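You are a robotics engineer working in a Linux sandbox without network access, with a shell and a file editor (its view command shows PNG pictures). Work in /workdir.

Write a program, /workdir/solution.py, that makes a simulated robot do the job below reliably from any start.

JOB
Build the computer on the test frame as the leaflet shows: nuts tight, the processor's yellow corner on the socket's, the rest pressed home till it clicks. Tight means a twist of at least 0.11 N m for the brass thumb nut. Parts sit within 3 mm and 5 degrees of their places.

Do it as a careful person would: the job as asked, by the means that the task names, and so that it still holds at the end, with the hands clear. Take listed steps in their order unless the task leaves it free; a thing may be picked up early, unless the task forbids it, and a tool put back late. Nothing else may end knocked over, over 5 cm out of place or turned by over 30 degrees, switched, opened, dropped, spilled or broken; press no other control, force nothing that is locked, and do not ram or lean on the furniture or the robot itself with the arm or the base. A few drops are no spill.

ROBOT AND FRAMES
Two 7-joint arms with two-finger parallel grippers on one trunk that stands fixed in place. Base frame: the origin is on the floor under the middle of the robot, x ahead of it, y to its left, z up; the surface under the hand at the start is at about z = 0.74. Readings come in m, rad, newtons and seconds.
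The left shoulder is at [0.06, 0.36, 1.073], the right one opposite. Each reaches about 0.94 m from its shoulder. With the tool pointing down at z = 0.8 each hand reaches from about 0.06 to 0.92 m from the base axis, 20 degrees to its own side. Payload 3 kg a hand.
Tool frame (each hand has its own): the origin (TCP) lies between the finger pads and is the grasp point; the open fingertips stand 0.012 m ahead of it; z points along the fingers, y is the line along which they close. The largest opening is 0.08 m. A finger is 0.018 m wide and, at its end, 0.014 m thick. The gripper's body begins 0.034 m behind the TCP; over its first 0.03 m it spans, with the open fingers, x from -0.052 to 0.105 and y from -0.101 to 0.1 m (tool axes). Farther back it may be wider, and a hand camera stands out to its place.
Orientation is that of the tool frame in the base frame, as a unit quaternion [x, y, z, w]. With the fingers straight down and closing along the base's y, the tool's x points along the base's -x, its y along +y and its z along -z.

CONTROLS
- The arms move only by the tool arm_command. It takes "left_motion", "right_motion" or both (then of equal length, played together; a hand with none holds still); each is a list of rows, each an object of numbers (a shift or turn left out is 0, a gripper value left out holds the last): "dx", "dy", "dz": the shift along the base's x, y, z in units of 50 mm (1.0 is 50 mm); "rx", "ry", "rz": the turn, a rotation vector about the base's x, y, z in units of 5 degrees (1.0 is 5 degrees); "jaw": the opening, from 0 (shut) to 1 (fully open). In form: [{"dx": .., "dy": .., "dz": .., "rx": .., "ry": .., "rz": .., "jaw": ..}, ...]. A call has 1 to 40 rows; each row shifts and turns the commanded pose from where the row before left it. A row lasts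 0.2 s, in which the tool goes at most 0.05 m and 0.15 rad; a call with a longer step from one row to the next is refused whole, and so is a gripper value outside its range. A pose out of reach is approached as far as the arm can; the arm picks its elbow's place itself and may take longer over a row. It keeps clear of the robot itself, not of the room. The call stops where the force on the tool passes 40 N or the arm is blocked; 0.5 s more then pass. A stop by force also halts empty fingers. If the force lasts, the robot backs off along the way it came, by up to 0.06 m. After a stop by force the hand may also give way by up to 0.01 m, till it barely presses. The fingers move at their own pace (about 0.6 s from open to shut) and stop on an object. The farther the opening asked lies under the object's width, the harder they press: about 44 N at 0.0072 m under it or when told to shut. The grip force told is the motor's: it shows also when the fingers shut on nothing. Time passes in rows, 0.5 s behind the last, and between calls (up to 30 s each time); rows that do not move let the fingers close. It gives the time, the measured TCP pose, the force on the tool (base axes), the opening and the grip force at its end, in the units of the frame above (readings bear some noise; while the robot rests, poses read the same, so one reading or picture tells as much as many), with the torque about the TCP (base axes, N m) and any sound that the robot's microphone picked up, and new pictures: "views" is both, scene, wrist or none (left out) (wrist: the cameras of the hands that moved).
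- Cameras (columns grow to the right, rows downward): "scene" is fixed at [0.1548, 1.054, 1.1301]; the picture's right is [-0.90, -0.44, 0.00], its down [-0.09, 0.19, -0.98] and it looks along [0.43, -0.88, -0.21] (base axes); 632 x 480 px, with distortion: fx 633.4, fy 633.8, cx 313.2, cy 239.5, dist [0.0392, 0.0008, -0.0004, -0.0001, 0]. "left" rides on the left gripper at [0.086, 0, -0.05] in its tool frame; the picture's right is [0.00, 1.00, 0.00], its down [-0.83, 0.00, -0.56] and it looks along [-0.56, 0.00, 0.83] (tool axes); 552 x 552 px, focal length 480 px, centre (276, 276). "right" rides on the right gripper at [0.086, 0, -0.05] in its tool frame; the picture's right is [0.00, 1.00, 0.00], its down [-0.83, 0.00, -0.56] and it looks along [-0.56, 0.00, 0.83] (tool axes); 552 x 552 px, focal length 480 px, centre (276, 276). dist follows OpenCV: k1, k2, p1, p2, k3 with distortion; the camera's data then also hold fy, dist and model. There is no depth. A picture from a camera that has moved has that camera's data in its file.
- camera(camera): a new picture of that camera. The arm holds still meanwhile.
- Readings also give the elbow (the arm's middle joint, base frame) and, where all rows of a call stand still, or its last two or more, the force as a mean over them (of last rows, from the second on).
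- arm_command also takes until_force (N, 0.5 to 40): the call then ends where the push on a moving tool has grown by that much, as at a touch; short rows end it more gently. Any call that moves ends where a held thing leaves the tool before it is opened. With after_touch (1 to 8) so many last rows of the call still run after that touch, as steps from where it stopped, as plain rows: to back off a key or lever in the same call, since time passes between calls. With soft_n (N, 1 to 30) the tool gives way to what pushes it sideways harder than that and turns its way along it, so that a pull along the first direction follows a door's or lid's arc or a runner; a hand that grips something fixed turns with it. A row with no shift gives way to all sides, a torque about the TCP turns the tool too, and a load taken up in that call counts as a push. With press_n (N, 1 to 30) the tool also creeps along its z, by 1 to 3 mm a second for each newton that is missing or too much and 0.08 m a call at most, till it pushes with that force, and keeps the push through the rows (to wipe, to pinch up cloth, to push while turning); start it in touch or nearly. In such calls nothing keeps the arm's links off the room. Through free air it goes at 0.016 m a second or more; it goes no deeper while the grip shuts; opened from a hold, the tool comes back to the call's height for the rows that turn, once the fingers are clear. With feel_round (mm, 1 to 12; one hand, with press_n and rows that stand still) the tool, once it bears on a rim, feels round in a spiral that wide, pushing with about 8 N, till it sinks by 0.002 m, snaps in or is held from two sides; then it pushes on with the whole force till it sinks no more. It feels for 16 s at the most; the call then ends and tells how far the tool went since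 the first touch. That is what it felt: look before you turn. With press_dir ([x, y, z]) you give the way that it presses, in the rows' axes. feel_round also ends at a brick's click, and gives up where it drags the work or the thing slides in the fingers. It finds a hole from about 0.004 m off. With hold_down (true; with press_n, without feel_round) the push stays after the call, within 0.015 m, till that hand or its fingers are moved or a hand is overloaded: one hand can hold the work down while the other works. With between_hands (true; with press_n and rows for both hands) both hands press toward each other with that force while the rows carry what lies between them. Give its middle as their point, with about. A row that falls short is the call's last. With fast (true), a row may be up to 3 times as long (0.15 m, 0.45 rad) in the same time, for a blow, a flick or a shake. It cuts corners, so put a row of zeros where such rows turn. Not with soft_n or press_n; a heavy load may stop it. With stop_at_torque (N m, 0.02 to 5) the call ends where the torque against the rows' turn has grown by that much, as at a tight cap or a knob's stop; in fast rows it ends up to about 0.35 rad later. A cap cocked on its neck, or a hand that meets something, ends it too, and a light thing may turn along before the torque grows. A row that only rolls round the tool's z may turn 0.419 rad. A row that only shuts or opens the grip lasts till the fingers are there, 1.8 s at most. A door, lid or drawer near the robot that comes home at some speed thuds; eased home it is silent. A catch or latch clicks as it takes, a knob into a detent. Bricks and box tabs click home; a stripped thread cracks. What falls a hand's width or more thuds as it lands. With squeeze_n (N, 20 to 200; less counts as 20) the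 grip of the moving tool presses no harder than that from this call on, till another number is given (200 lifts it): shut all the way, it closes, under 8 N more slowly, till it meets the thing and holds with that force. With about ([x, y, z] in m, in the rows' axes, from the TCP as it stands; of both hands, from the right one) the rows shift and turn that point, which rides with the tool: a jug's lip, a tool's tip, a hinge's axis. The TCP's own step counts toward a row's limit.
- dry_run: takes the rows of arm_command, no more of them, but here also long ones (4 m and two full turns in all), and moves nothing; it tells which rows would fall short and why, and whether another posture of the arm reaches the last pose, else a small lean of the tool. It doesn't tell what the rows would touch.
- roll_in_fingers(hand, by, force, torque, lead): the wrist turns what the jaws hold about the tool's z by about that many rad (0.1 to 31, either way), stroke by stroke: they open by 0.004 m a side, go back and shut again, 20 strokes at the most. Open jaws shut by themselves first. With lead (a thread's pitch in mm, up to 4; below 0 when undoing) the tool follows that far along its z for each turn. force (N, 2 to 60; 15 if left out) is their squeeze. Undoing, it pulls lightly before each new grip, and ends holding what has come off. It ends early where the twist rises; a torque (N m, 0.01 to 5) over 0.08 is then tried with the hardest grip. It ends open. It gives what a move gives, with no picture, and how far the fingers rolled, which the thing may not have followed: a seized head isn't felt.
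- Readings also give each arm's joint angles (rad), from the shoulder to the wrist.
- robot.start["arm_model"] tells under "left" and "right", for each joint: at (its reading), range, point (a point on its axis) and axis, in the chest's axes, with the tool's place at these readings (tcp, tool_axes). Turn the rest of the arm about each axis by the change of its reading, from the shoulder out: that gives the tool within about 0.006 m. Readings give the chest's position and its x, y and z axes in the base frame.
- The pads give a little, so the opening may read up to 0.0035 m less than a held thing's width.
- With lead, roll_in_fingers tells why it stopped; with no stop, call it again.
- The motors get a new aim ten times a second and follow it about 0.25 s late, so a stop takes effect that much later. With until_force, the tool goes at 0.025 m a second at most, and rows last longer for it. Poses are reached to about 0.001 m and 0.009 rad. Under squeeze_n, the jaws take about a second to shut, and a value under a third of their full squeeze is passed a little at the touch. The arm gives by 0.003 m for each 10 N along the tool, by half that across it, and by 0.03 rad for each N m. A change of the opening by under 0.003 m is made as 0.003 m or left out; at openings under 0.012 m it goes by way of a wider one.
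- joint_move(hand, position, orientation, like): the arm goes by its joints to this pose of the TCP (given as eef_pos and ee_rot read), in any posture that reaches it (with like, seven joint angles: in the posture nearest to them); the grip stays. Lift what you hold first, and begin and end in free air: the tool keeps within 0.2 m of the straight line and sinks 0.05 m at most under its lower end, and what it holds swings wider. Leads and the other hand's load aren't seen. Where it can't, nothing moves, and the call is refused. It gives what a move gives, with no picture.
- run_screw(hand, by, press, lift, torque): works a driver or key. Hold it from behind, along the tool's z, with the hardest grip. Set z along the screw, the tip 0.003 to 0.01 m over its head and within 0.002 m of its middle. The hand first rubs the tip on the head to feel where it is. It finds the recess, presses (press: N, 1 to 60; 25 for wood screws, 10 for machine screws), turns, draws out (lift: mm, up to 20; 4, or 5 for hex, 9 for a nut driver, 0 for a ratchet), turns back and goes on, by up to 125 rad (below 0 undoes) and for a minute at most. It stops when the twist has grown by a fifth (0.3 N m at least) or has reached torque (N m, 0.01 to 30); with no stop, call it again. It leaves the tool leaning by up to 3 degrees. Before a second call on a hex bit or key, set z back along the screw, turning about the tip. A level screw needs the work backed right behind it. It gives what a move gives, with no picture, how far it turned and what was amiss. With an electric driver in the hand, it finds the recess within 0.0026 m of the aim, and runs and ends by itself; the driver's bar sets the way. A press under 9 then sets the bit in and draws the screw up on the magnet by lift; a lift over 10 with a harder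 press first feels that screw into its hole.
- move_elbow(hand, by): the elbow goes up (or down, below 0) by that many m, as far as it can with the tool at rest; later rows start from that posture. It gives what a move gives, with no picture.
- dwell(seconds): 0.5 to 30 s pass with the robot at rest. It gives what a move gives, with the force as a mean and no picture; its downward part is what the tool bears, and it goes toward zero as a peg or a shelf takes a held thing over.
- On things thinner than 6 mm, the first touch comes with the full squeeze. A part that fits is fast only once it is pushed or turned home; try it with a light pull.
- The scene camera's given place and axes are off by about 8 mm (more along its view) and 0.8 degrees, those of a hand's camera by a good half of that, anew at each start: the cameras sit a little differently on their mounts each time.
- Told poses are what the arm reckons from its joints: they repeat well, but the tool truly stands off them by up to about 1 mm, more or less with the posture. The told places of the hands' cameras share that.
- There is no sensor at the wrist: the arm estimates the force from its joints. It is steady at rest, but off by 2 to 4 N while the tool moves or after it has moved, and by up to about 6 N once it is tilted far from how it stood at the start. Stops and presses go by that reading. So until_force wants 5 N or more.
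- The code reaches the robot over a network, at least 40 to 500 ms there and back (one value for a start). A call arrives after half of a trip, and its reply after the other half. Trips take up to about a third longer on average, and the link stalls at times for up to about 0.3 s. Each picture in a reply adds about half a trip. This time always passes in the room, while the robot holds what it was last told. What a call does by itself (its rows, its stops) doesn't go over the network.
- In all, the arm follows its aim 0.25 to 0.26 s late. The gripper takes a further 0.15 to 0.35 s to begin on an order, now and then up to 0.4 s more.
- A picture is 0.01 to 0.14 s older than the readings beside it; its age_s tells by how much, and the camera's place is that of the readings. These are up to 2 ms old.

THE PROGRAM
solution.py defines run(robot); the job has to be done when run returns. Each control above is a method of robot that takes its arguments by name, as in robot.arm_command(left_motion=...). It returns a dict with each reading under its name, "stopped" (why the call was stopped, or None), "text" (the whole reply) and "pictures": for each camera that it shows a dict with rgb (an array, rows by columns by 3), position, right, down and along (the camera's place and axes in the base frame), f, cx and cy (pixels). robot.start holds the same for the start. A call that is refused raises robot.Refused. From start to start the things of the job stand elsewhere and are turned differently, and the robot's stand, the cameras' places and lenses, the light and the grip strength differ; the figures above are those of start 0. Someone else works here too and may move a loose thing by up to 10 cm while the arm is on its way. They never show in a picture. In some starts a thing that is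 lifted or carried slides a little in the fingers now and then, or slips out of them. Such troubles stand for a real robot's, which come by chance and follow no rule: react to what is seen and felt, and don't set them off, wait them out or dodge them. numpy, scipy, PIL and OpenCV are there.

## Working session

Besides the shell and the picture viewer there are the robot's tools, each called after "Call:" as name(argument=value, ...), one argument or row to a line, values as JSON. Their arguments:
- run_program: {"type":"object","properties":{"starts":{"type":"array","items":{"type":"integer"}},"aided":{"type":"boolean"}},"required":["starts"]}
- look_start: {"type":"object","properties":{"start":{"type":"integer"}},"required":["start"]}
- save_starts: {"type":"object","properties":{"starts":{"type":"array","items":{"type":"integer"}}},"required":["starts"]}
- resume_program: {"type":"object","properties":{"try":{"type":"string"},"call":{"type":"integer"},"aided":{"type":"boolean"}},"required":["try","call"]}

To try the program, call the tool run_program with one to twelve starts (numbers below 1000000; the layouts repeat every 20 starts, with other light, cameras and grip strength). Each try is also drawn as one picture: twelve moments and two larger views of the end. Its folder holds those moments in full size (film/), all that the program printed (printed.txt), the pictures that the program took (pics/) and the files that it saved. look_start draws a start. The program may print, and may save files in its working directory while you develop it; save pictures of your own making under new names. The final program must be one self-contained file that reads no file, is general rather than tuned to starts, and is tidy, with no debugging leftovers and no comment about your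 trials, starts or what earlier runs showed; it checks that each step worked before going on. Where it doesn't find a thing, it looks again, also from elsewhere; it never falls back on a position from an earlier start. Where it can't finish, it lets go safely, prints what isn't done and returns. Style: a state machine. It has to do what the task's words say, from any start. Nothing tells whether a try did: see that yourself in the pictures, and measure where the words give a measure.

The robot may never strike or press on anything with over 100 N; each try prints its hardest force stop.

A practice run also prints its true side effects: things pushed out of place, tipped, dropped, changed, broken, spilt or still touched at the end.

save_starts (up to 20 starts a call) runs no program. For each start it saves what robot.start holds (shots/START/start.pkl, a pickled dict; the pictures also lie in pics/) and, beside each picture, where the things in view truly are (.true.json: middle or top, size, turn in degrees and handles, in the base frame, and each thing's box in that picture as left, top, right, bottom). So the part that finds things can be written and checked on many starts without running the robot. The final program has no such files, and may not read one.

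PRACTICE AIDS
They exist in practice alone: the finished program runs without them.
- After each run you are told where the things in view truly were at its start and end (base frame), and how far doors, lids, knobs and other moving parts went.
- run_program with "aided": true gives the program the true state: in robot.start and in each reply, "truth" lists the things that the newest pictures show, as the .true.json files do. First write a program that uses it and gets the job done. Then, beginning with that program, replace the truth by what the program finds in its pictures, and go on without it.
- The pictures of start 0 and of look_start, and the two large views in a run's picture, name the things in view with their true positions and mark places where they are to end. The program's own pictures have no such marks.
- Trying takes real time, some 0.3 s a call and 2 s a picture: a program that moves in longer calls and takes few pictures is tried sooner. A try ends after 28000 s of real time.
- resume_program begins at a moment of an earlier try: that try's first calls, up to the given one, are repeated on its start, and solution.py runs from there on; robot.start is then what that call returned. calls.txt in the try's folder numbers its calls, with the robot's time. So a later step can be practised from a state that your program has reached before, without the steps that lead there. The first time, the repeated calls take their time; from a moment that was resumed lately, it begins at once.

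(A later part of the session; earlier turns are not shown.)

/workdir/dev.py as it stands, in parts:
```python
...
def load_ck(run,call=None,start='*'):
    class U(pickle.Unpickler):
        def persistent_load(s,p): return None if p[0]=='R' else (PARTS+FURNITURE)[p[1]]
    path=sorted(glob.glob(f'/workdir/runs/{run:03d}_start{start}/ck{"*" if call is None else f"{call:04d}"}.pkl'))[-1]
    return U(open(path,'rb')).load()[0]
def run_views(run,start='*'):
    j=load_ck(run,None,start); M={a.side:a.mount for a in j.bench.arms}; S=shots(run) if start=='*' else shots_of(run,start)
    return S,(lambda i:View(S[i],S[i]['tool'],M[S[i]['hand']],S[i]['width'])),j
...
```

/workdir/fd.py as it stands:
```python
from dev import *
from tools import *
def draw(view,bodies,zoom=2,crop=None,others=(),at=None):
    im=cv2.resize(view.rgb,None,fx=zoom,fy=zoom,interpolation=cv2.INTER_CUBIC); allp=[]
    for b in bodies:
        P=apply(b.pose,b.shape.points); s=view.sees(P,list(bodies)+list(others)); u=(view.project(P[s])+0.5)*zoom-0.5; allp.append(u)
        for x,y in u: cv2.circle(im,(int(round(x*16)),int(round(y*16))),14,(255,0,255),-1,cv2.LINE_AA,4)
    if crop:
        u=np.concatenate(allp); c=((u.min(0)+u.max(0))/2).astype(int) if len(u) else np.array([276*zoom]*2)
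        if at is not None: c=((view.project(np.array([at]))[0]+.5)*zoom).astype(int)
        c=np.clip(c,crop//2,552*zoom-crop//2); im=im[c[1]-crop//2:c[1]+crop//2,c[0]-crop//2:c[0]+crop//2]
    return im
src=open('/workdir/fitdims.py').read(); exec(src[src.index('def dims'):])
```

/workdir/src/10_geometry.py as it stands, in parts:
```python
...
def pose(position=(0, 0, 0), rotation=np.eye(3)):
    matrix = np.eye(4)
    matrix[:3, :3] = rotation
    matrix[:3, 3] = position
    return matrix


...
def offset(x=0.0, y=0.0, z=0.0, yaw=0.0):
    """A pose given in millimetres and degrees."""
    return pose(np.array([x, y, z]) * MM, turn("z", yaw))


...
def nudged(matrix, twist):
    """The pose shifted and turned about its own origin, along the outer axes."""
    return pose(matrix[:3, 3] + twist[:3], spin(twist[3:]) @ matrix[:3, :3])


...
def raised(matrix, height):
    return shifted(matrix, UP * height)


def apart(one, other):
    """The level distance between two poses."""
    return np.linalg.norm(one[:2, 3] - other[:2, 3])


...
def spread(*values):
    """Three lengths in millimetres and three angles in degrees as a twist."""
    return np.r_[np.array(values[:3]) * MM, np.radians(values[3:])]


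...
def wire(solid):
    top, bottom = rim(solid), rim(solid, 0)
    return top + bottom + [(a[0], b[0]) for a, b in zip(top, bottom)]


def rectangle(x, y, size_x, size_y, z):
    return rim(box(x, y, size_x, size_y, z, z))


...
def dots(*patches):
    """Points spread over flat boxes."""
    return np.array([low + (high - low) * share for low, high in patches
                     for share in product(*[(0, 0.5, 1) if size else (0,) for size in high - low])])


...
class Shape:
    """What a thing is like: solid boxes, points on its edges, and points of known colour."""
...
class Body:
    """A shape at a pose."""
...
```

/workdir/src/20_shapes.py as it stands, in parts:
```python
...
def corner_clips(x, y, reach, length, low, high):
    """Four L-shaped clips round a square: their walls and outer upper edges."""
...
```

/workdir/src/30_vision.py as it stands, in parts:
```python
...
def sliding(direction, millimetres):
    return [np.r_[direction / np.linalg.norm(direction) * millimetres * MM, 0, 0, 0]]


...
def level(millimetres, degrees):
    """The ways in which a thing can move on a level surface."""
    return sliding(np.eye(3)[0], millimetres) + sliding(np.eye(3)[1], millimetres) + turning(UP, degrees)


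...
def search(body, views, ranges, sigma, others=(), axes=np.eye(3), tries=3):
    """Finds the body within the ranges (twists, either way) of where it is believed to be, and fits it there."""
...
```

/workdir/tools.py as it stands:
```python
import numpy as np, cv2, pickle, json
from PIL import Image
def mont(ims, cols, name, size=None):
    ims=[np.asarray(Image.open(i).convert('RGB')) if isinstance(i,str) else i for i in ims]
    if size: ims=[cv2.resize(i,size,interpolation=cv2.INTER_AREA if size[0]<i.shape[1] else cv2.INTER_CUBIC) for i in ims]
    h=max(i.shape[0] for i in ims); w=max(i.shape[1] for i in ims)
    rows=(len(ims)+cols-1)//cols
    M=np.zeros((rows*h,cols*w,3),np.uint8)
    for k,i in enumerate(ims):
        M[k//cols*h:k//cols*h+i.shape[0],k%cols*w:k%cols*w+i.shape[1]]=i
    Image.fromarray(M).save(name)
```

View /workdir/v.png

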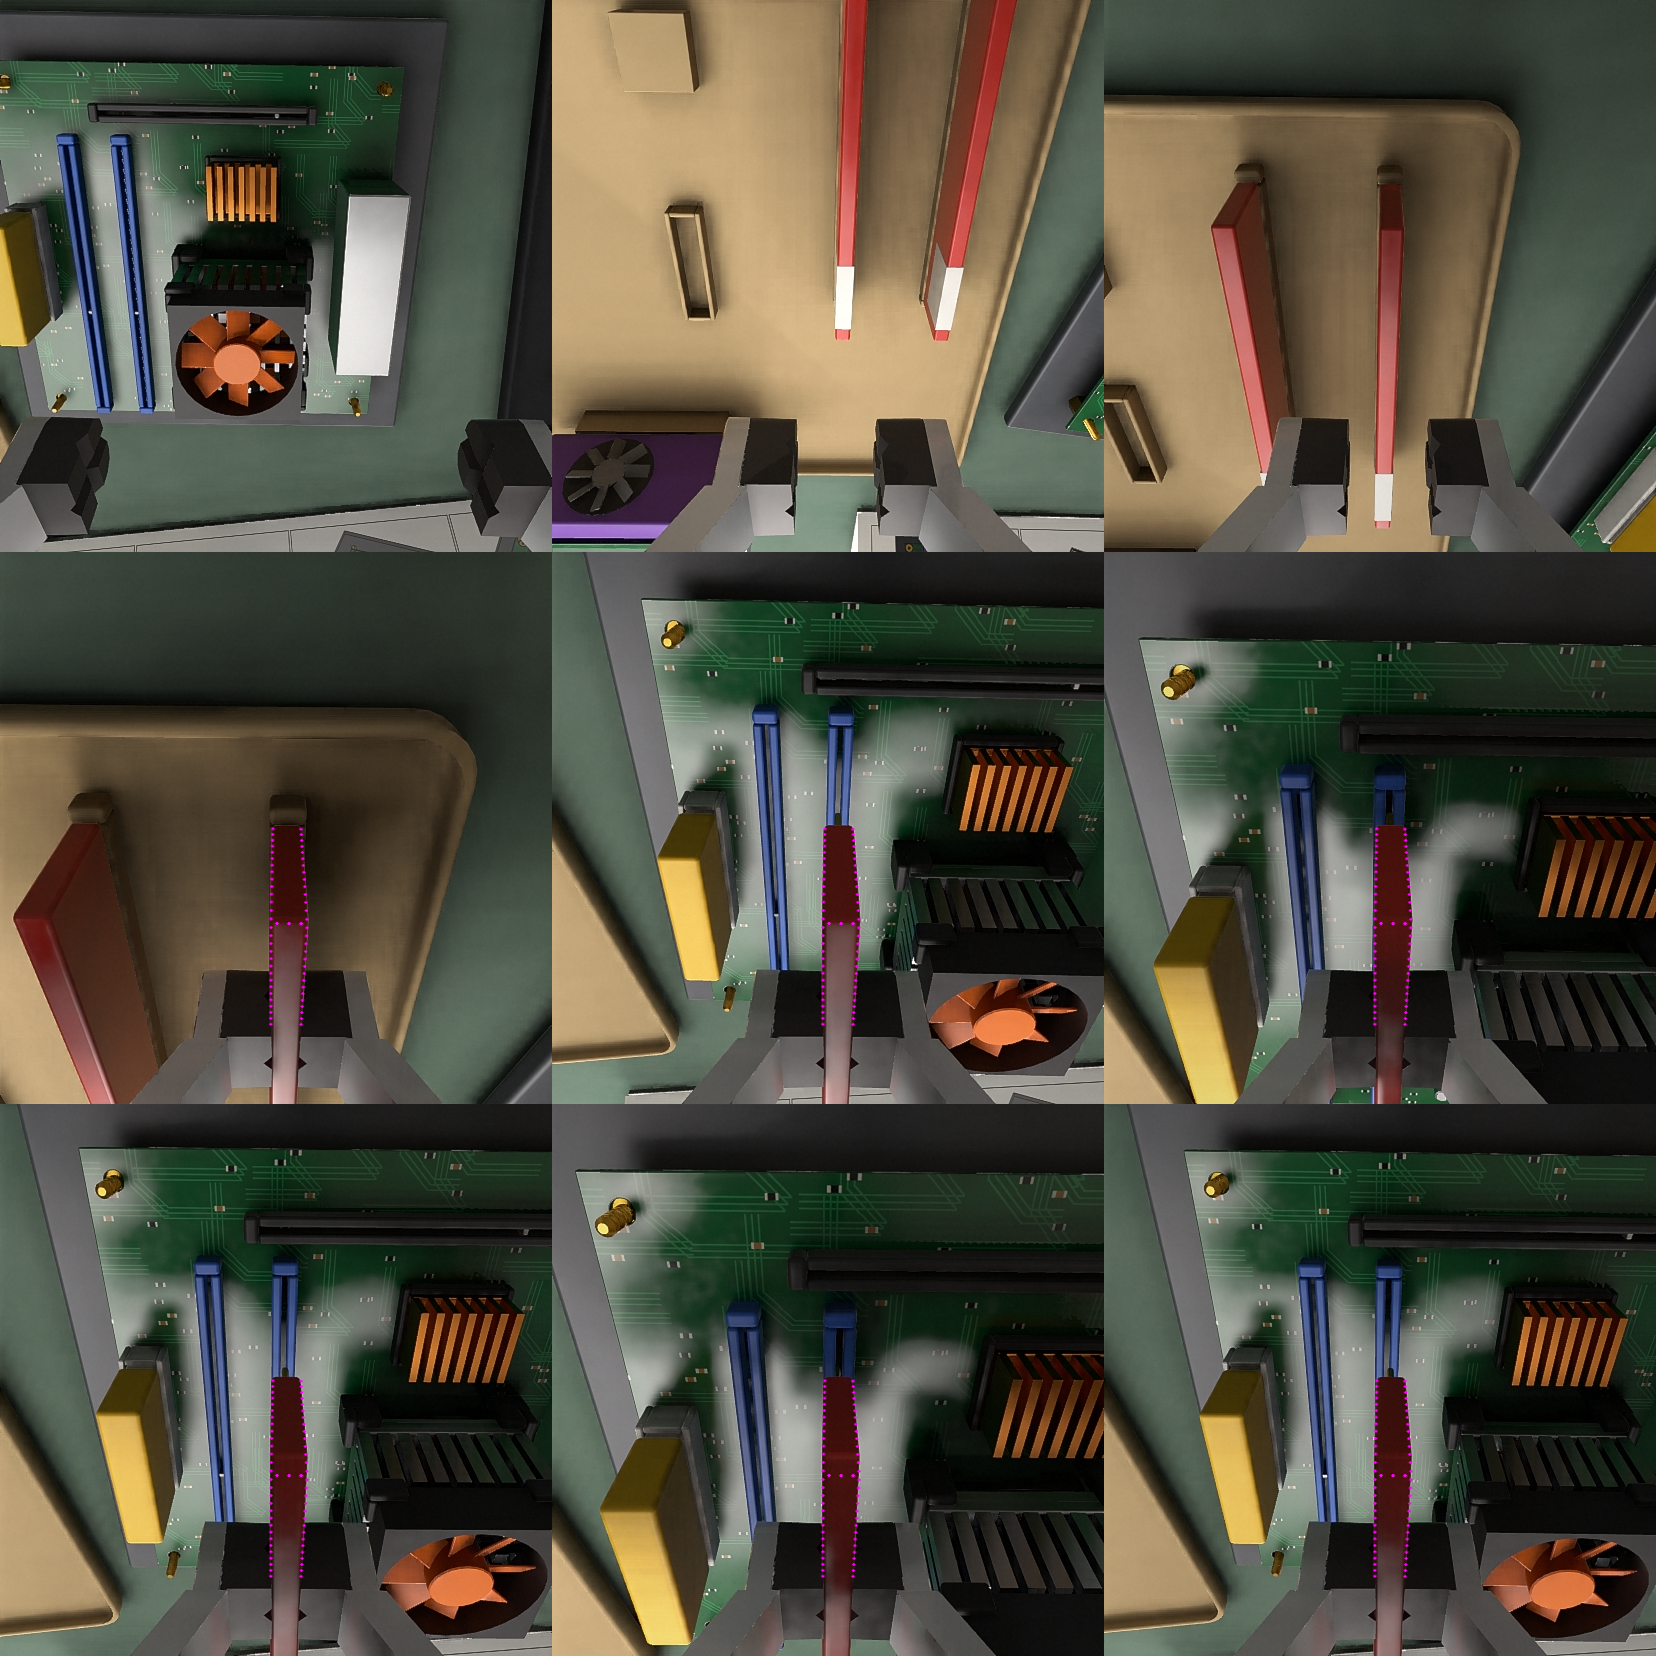

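```bash
cd /workdir; sed -n '/^#426/,/^#431/p;/^#488/,/^#510/p' runs/030_start36/log.txt | grep "^#" | sed -E 's/ T \[[^]]*\]//' | cut -c1-330; for s in 27; do grep -B14 "heard: snap" runs/029_start$s/log.txt | tail -16 | sed -E 's/ T \[[^]]*\]//' | cut -c1-150; done
```

```text
#426 t=876 r arm_ motion=2 | 619.9 -48.8 803.9 ypr -7.0 1.8 -0.3 F [-5.7, 2.1, 2.7] w 5.4/31
#427 t=877 r arm_ motion=2 | 619.9 -48.8 803.9 ypr -7.0 1.8 -0.3 F [-5.5, 2.0, 2.6] w 5.4/30
#428 t=878 r arm_ motion=2 | 619.9 -48.8 803.9 ypr -7.0 1.8 -0.3 F [-5.7, 2.1, 2.6] w 5.4/30
#429 t=881 r arm_ motion=12 ress_n=5 ss_dir=[0, 0, -1] | 619.7 -48.6 803.4 ypr -7.0 1.5 -0.3 F [-7.3, 1.0, 4.5] w 5.4/30
#430 t=890 r arm_ motion=3 ress_n=8 ss_dir=[0, 0, -1] _round=2 | 616.4 -46.9 797.3 ypr -7.9 2.0 -0.4 F [0.2, 0.3, -0.1] w 5.4/30 the right tool went since the first touch: [-0.0034, 0.0015, -0.0061] stopped in row 3 (right hand): it sank and bears again, or is held from two sides; the commanded pose is now the measured one
#431 t=892 r arm_ motion=6 | 616.4 -47.4 836.5 ypr -8.0 1.9 -0.4 F [0.5, 0.1, 1.0] w 5.4/30
#488 t=1001 r arm_ motion=2 | 618.1 -48.6 806.8 ypr -7.5 -0.8 0.1 F [0.1, 1.4, 1.2] w 5.6/30
#489 t=1002 r arm_ motion=2 | 617.8 -48.9 805.9 ypr -7.5 -0.8 0.1 F [-0.1, 0.9, 0.9] w 5.6/30
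#490 t=1005 r arm_ motion=12 ress_n=5 ss_dir=[0, 0, -1] | 618.2 -48.9 798.2 ypr -7.3 -1.0 0.1 F [1.1, 1.8, 4.3] w 5.6/30
#491 t=1006 r arm_ motion=1 | 617.9 -49.6 795.8 ypr -7.3 -0.7 0.0 F [0.0, 0.4, 1.1] w 17.5/0
#492 t=1008 r arm_ motion=5 | 617.2 -48.8 830.7 ypr -7.3 -0.7 0.0 F [0.1, 0.2, 1.4] w 17.5/0
#493 t=1009 r arm_ motion=3 | 617.3 -49.3 891.7 ypr -7.3 -0.7 0.0 F [0.2, 0.4, 1.2] w 17.5/0
#494 t=1012 r arm_ motion=7 | 667.1 -99.9 891.6 ypr -7.6 0.3 -0.3 F [1.2, 0.4, 1.1] w 79.6/0
#495 shot 121 right inspect:memory module
#496 t=1016 r arm_ motion=7 | 664.8 -54.4 856.5 ypr -7.6 0.3 -0.3 F [-0.3, 0.9, -0.6] w 79.6/0
#497 shot 122 right inspect:memory module
#498 t=1020 r arm_ motion=6 | 646.3 -52.5 841.9 ypr -7.6 0.3 -0.3 F [-1.4, 0.3, 0.0] w 0.0/24
#499 t=1021 r arm_ motion=1 | 646.3 -52.5 841.9 ypr -7.6 0.3 -0.3 F [-1.4, 0.2, 0.1] w 0.0/24
#500 t=1022 r arm_ motion=4 | 645.9 -52.4 819.8 ypr -7.6 0.3 -0.3 F [-0.3, 0.5, 1.0] w 0.0/23
#501 t=1023 r arm_ motion=2 views=none | 646.0 -52.6 818.4 ypr -7.6 0.3 -0.3 F [-0.9, 1.1, 1.2] w 0.0/24
#502 t=1024 r arm_ motion=2 views=none | 645.8 -52.1 817.7 ypr -7.6 0.3 -0.3 F [-1.2, 1.6, 3.3] w 0.0/24
#503 t=1026 r arm_ motion=2 views=none | 645.9 -51.8 817.6 ypr -7.6 0.2 -0.1 F [-1.9, 1.0, 5.1] w 0.0/23
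#504 t=1027 r arm_ motion=2 views=none | 646.0 -51.8 817.2 ypr -7.6 0.1 -0.0 F [-2.1, 1.4, 7.9] w 0.0/23
#505 t=1028 r arm_ motion=2 views=none | 646.4 -51.8 816.9 ypr -7.6 0.0 0.0 F [-2.8, 1.5, 9.6] w 0.0/24
#506 t=1029 r arm_ motion=2 views=none | 646.7 -51.4 816.1 ypr -7.6 0.1 -0.0 F [-2.7, 0.8, 10.5] w 0.0/24
#507 t=1030 r arm_ motion=2 views=none | 646.6 -50.6 815.5 ypr -7.6 0.1 -0.0 F [-3.6, 0.5, 13.2] w 0.0/23
#508 t=1031 r arm_ motion=2 views=none | 646.6 -50.6 815.0 ypr -7.6 0.0 0.0 F [-3.6, 1.0, 15.4] w 0.0/23
#509 t=1032 r arm_ motion=2 views=none | 646.6 -51.4 811.7 ypr -7.6 0.1 -0.0 F [-2.5, -0.1, 12.4] w 0.0/23 heard: snap
#510 t=1033 r arm_ motion=2 | 646.0 -51.5 841.5 ypr -7.6 0.3 -0.1 F [-0.5, 0.5, 0.4] w 0.0/24
--
#470 t=942 r arm_ motion=7 | 479.0 -48.8 854.7 ypr -17.9 0.2 0.1 F [-1.1, -0.1, 0.9] w 79.9/0
#471 shot 116 right inspect:memory module
    examine memory module 2v 0.38/0.38 @ 467.35 -44.84 768.38 / -108.55 0.01 0.52 d 1.52 -0.42 -6.11 / -0.01 0.02 0.34 0.0s
    inspect base 2v 0.51/0.43 @ 466.93 -12.54 765.75 / -108.72 0.08 -0.01 d -1.24 0.97 0.04 / 0.08 -0.02 0.17 0.1s
    on seat memory module -0.54 -1.24 1.63 / 0.17 0.01 0.52 0.38
== push:memory module try 0 real 849 call 471
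#472 t=948 r arm_ motion=17 | 466.7 -45.3 838.5 ypr 71.8 0.2 -0.0 F [-1.0, -1.8, -0.3] w 0.0/29
#473 t=949 r arm_ motion=1 | 466.7 -45.4 838.7 ypr 71.7 0.2 -0.0 F [-0.9, -1.8, -0.3] w 0.0/29
#474 t=950 r arm_ motion=4 | 467.4 -44.4 815.6 ypr 71.7 0.2 -0.0 F [-0.1, -1.7, 1.2] w 0.0/29
    settled -0.34 -0.35 0.48 / 0.16 -0.03 -0.42
#475 t=951 r arm_ motion=2 views=none | 467.4 -44.4 815.6 ypr 71.7 0.2 -0.1 F [-0.7, -1.9, 3.1] w 0.0/29
#476 t=952 r arm_ motion=2 views=none | 467.5 -44.0 815.5 ypr 71.7 0.1 -0.2 F [-1.9, -2.1, 7.8] w 0.0/29
#477 t=953 r arm_ motion=2 views=none | 467.4 -44.1 815.4 ypr 71.7 0.2 -0.3 F [-2.1, -1.4, 9.8] w 0.0/29
#478 t=954 r arm_ motion=2 views=none | 467.9 -43.4 815.1 ypr 71.8 0.2 -0.4 F [-3.4, -1.2, 14.0] w 0.0/29
#479 t=955 r arm_ motion=2 views=none | 468.8 -44.7 811.9 ypr 71.7 0.2 -0.3 F [-0.4, -2.5, 8.6] w 0.0/29 heard: snap
```

```bash
cd /workdir; cat > t4.py <<'E'
from fd import *
S,V,j=run_views(30,36)
j=load_ck(30,415,36); a=j.arm
def crop(i,x,y,w,h,z): 
    im=S[i]['rgb'][y:y+h,x:x+w].astype(float); im=(255*(im/255)**.6).astype(np.uint8); return cv2.resize(im,None,fx=z,fy=z,interpolation=cv2.INTER_CUBIC)
mont([crop(107,230,130,110,200,4),crop(108,230,190,110,200,4),crop(106,230,220,110,200,4),crop(103,50,120,110,200,4)],4,'v.png')
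E
python3 t4.py
```

```text
(no output)
```

View /workdir/v.png

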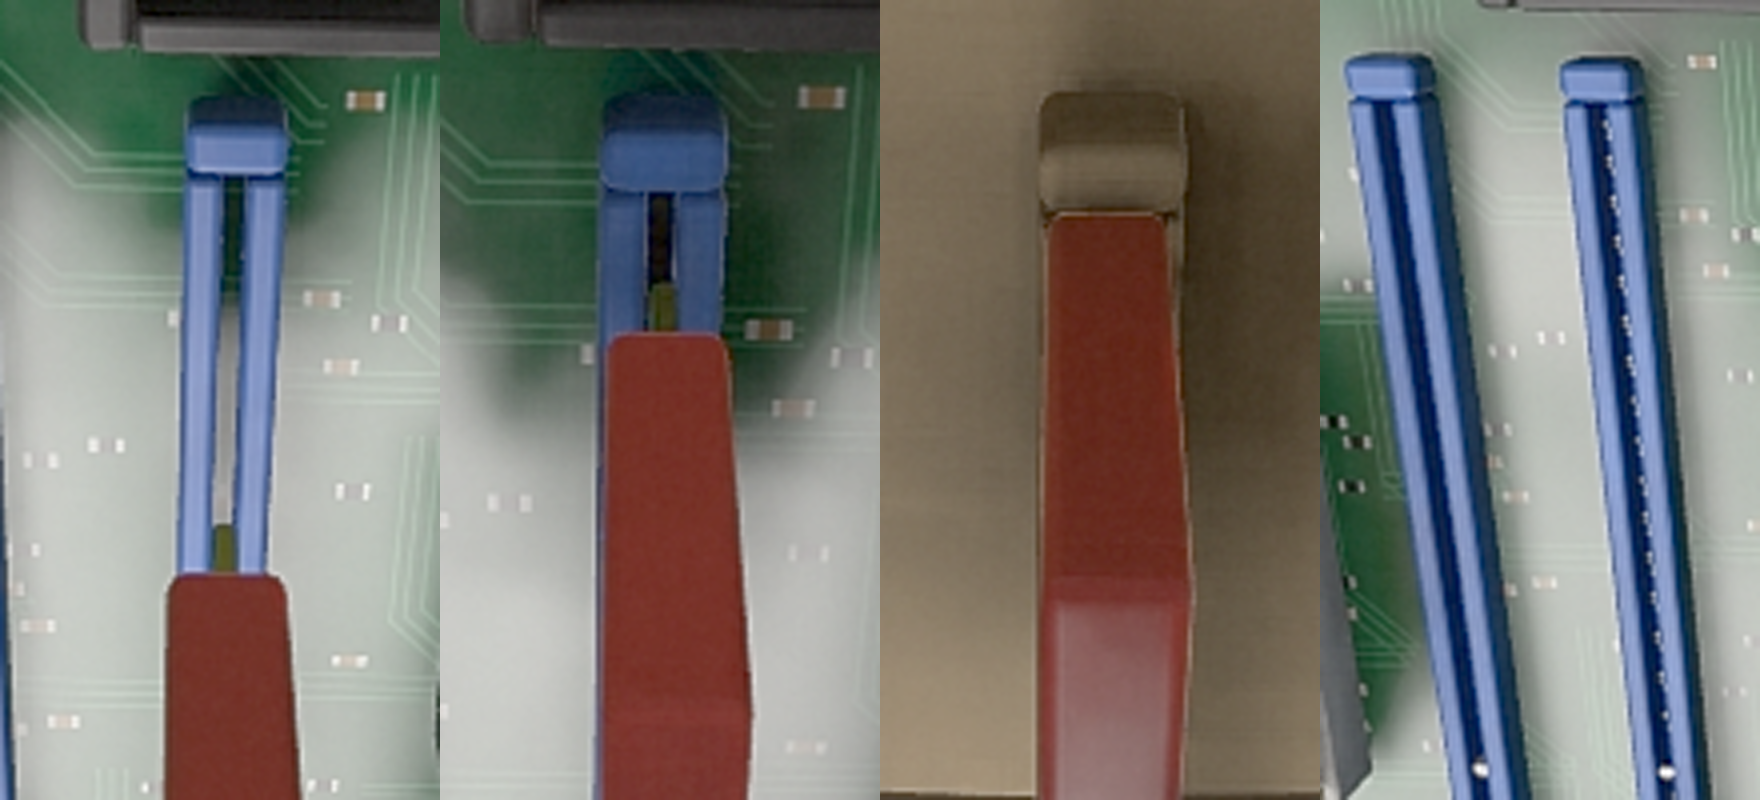

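```bash
cd /workdir; grep -h "watch_load\|slipped\|askew in" runs/02[4-9]*/log.txt runs/030*/log.txt -H | sed 's/runs.//;s/.log.txt:   //' | sed -E 's/@.* d /d /' | cut -c1-130 | head -70
```

```text
024_start10 watch_load mainboard 1v 0.38 d 0.59 -0.13 -0.22 / -0.40 0.35 -0.15 0.0s
024_start10 watch_load mainboard 1v 0.46 d -0.14 0.11 0.04 / 0.29 0.37 0.14 0.0s
024_start10 watch_load thumb nut 1v 0.82 d 0.67 -0.70 -0.72 / -0.01 -0.00 0.00 0.0s
024_start10 watch_load thumb nut 1v 0.87 d -0.06 0.07 0.12 / -0.17 -0.20 0.00 0.0s
024_start10 watch_load thumb nut 1v 0.40 d 2.13 2.51 -1.56 / 1.48 -1.26 -0.01 0.0s
024_start10 watch_load thumb nut 1v 0.74 d -3.62 -3.95 -3.28 / 0.59 -0.61 -0.00 0.0s
024_start10 watch_load thumb nut 1v 0.74 d -0.00 -0.87 -0.50 / -0.41 -0.00 0.00 0.0s
024_start10 watch_load thumb nut 1v 0.77 d -0.04 0.29 0.02 / 0.62 0.09 -0.00 0.0s
024_start10 watch_load thumb nut 1v 0.72 d 0.03 -0.87 -0.34 / -1.20 -0.09 -0.00 0.0s
024_start10 watch_load thumb nut 1v 0.83 d -0.01 -0.33 -0.18 / -0.38 -0.02 -0.00 0.0s
024_start10 watch_load thumb nut 1v 0.18 d 0.10 0.06 -2.17 / -3.59 -0.22 0.01 0.0s
024_start10 watch_load thumb nut 1v 0.50 d -0.14 0.68 -2.18 / -3.34 -0.25 0.02 0.1s
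024_start10 watch_load thumb nut 1v 0.62 d -0.01 -2.93 -2.22 / -2.22 -0.13 0.02 0.0s
025_start10 watch_load mainboard 1v 0.37 d 0.83 0.01 0.57 / 0.12 -1.19 0.02 0.1s
025_start10 watch_load mainboard 1v 0.41 d 0.60 -0.13 0.16 / -0.28 -0.44 -0.06 1.9s
027_start30 watch_load mainboard 1v 0.14 d 5.89 0.31 -9.53 / 1.09 -12.01 -0.13 0.2s
027_start30 watch_load mainboard 1v 0.13 d 0.78 0.05 -11.93 / -0.21 3.30 0.20 5.4s
027_start30/log.txt:!! TROUBLE insert the mainboard lies askew in the fingers
029_start27 watch_load memory module 1v 0.68 d -2.89 0.80 -2.75 / 0.96 2.73 0.01 0.0s
029_start30 watch_load fan 1v 0.57 d 0.04 0.00 -0.02 / -0.02 -0.01 0.01 0.1s
029_start30 watch_load fan 1v 0.57 d 0.04 0.00 -0.02 / -0.02 -0.01 0.01 1.6s
029_start30 watch_load memory module 1v 0.46 d -5.04 -0.40 3.90 / -0.40 7.53 -0.04 0.0s
029_start30 watch_load memory module 1v 0.50 d 6.77 0.38 2.33 / 0.73 -11.08 -0.18 0.0s
029_start30 watch_load memory module 1v 0.34 d 0.17 0.01 -0.97 / 0.00 -0.12 -0.01 0.1s
029_start30 watch_load memory module 1v 0.34 d -1.14 0.04 1.45 / 0.11 -2.98 0.03 3.0s
029_start30 watch_load memory module 1v 0.32 d 0.05 0.02 -1.54 / -0.06 0.47 -0.14 0.0s
029_start30 watch_load memory module 1v 0.30 d -2.13 -0.04 0.91 / 0.11 -2.75 -0.06 1.6s
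029_start34 watch_load power module 1v 0.27 d 0.61 -0.04 -3.34 / -0.30 -0.94 -0.14 0.0s
029_start34 watch_load memory module 1v 0.54 d 4.10 -0.77 2.66 / -0.88 -5.26 -0.01 0.1s
029_start34 watch_load memory module 1v 0.46 d 1.76 -0.25 1.09 / -0.34 -2.46 -0.10 0.0s
029_start34 watch_load memory module 1v 0.37 d 5.21 -0.75 4.89 / -1.24 -7.35 -0.03 0.0s
029_start34 watch_load memory module 1v 0.32 d 1.62 -0.18 1.01 / -0.18 -0.80 0.06 0.1s
029_start34 watch_load memory module 1v 0.45 d -7.30 1.20 0.93 / -0.38 -2.36 0.23 2.5s
030_start36 watch_load mainboard 1v 0.41 d 0.49 -0.11 0.25 / -0.37 -1.45 0.02 0.1s
030_start36 watch_load power module 1v 0.41 d -0.03 1.31 0.35 / 2.40 0.11 0.12 0.0s
030_start36 watch_load power module 1v 0.57 d 0.08 0.06 1.45 / -1.16 0.28 -0.05 0.3s
030_start36 watch_load memory module 1v 0.46 d 0.70 -0.08 6.00 / -0.46 -3.93 0.06 0.0s
030_start36 watch_load memory module 1v 0.34 d -1.35 0.11 -0.23 / 0.22 0.94 -0.09 0.0s
030_start36 watch_load memory module 1v 0.48 d -4.14 0.51 -0.52 / 0.25 2.06 0.14 0.3s
030_start36 watch_load memory module 1v 0.39 d -0.54 0.18 0.90 / 0.14 0.76 -0.02 0.0s
```

```bash
cd /workdir; cat > t5.py <<'E'
from fd import *
def sink2(rule):
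    block = box(0, 0, 51.8, 51.8, 0, 29.7)
    solids, lines = corner_clips(0, 0, 27.7, 11, 28, 35.4)
    for i,j in product(range(-4,5),repeat=2):
        if rule(i,j): lines += rectangle(6.25 * i, 6.25 * j, 4.3, 4.3, 29.7)
    return Shape(solids + [block], lines + wire(block)[4:], grey=dots(box(0, 0, 37.5, 37.5, 29.7, 29.7)))
shapes={'old':SINK.shape,'ring':sink2(lambda i,j:max(abs(i),abs(j))==4 and min(abs(i),abs(j))<3)}
rng=np.random.default_rng(1); res={k:[] for k in shapes}
for run,start in[(30,35),(30,36),(29,34),(29,27),(29,30)]:
    S,V,j=run_views(run,start)
    seat=j.base.pose@SINK.seats[0]
    cks=[int(c[-8:-4]) for c in sorted(glob.glob(f'runs/{run:03d}_start{start}/ck*.pkl'))]
    for i,s in enumerate(S):
        if s['tag']=='inspect:heat sink' or s['tag'] in('find:heat sink',) or s['tag']=='pick:heat sink' and s['tool'][1,3]<seat[1,3]-.15 and s['width']>.06:
            v=V(i)
            if s['tag'].startswith('insp'): P=raised(seat,.0005)
            else: P=load_ck(run,[c for c in cks if c>=s['call']][0],start).part.pose if 0 else None
            if P is None:
                jj=load_ck(run,[c for c in cks if c<s['call']][-1],start); P=jj.bench.all(SINK)[0].pose
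            # reference: best of the nine aliases
            for k,sh in shapes.items():
                al=[]
                for a,b in product((-1,0,1),repeat=2):
                    f=Body(sh,P@offset(6.25*a,6.25*b)); search(f,[v],level(2,1),spread(30,30,3,.2,.2,30),tries=1); al.append((f.support,a,b,f.pose))
                al.sort(key=lambda t:-t[0]); ref=al[0][3]; ok=[]
                for tries in(3,6):
                    n=0
                    for _ in range(2):
                        f=Body(sh,nudged(ref,rng.normal(size=6)*spread(2,2,1.2,0,0,1))); search(f,[v],level(7,6)+sliding(f.middle-v.eye[:3,3],4),spread(30,30,3,.2,.2,30),tries=tries); n+=apart(f.pose,ref)<.002
                    ok.append(n)
                res[k].append([al[0][0],al[0][0]-al[1][0],*ok,abs(al[0][1])+abs(al[0][2])>0])
for k in res:
    r=np.array(res[k],float); print(k,len(r),r.mean(0).round(3),'min gap',np.sort(r[:,1])[:6].round(3))
E
time python3 t5.py
```

```text
old 43 [0.663 0.074 1.93  1.884 0.023] min gap [0.002 0.004 0.007 0.015 0.017 0.023]
ring 43 [0.568 0.132 1.93  1.837 0.047] min gap [0.003 0.025 0.032 0.034 0.04  0.047]
real	5m6.300s
user	5m26.749s
sys	0m12.535s
```

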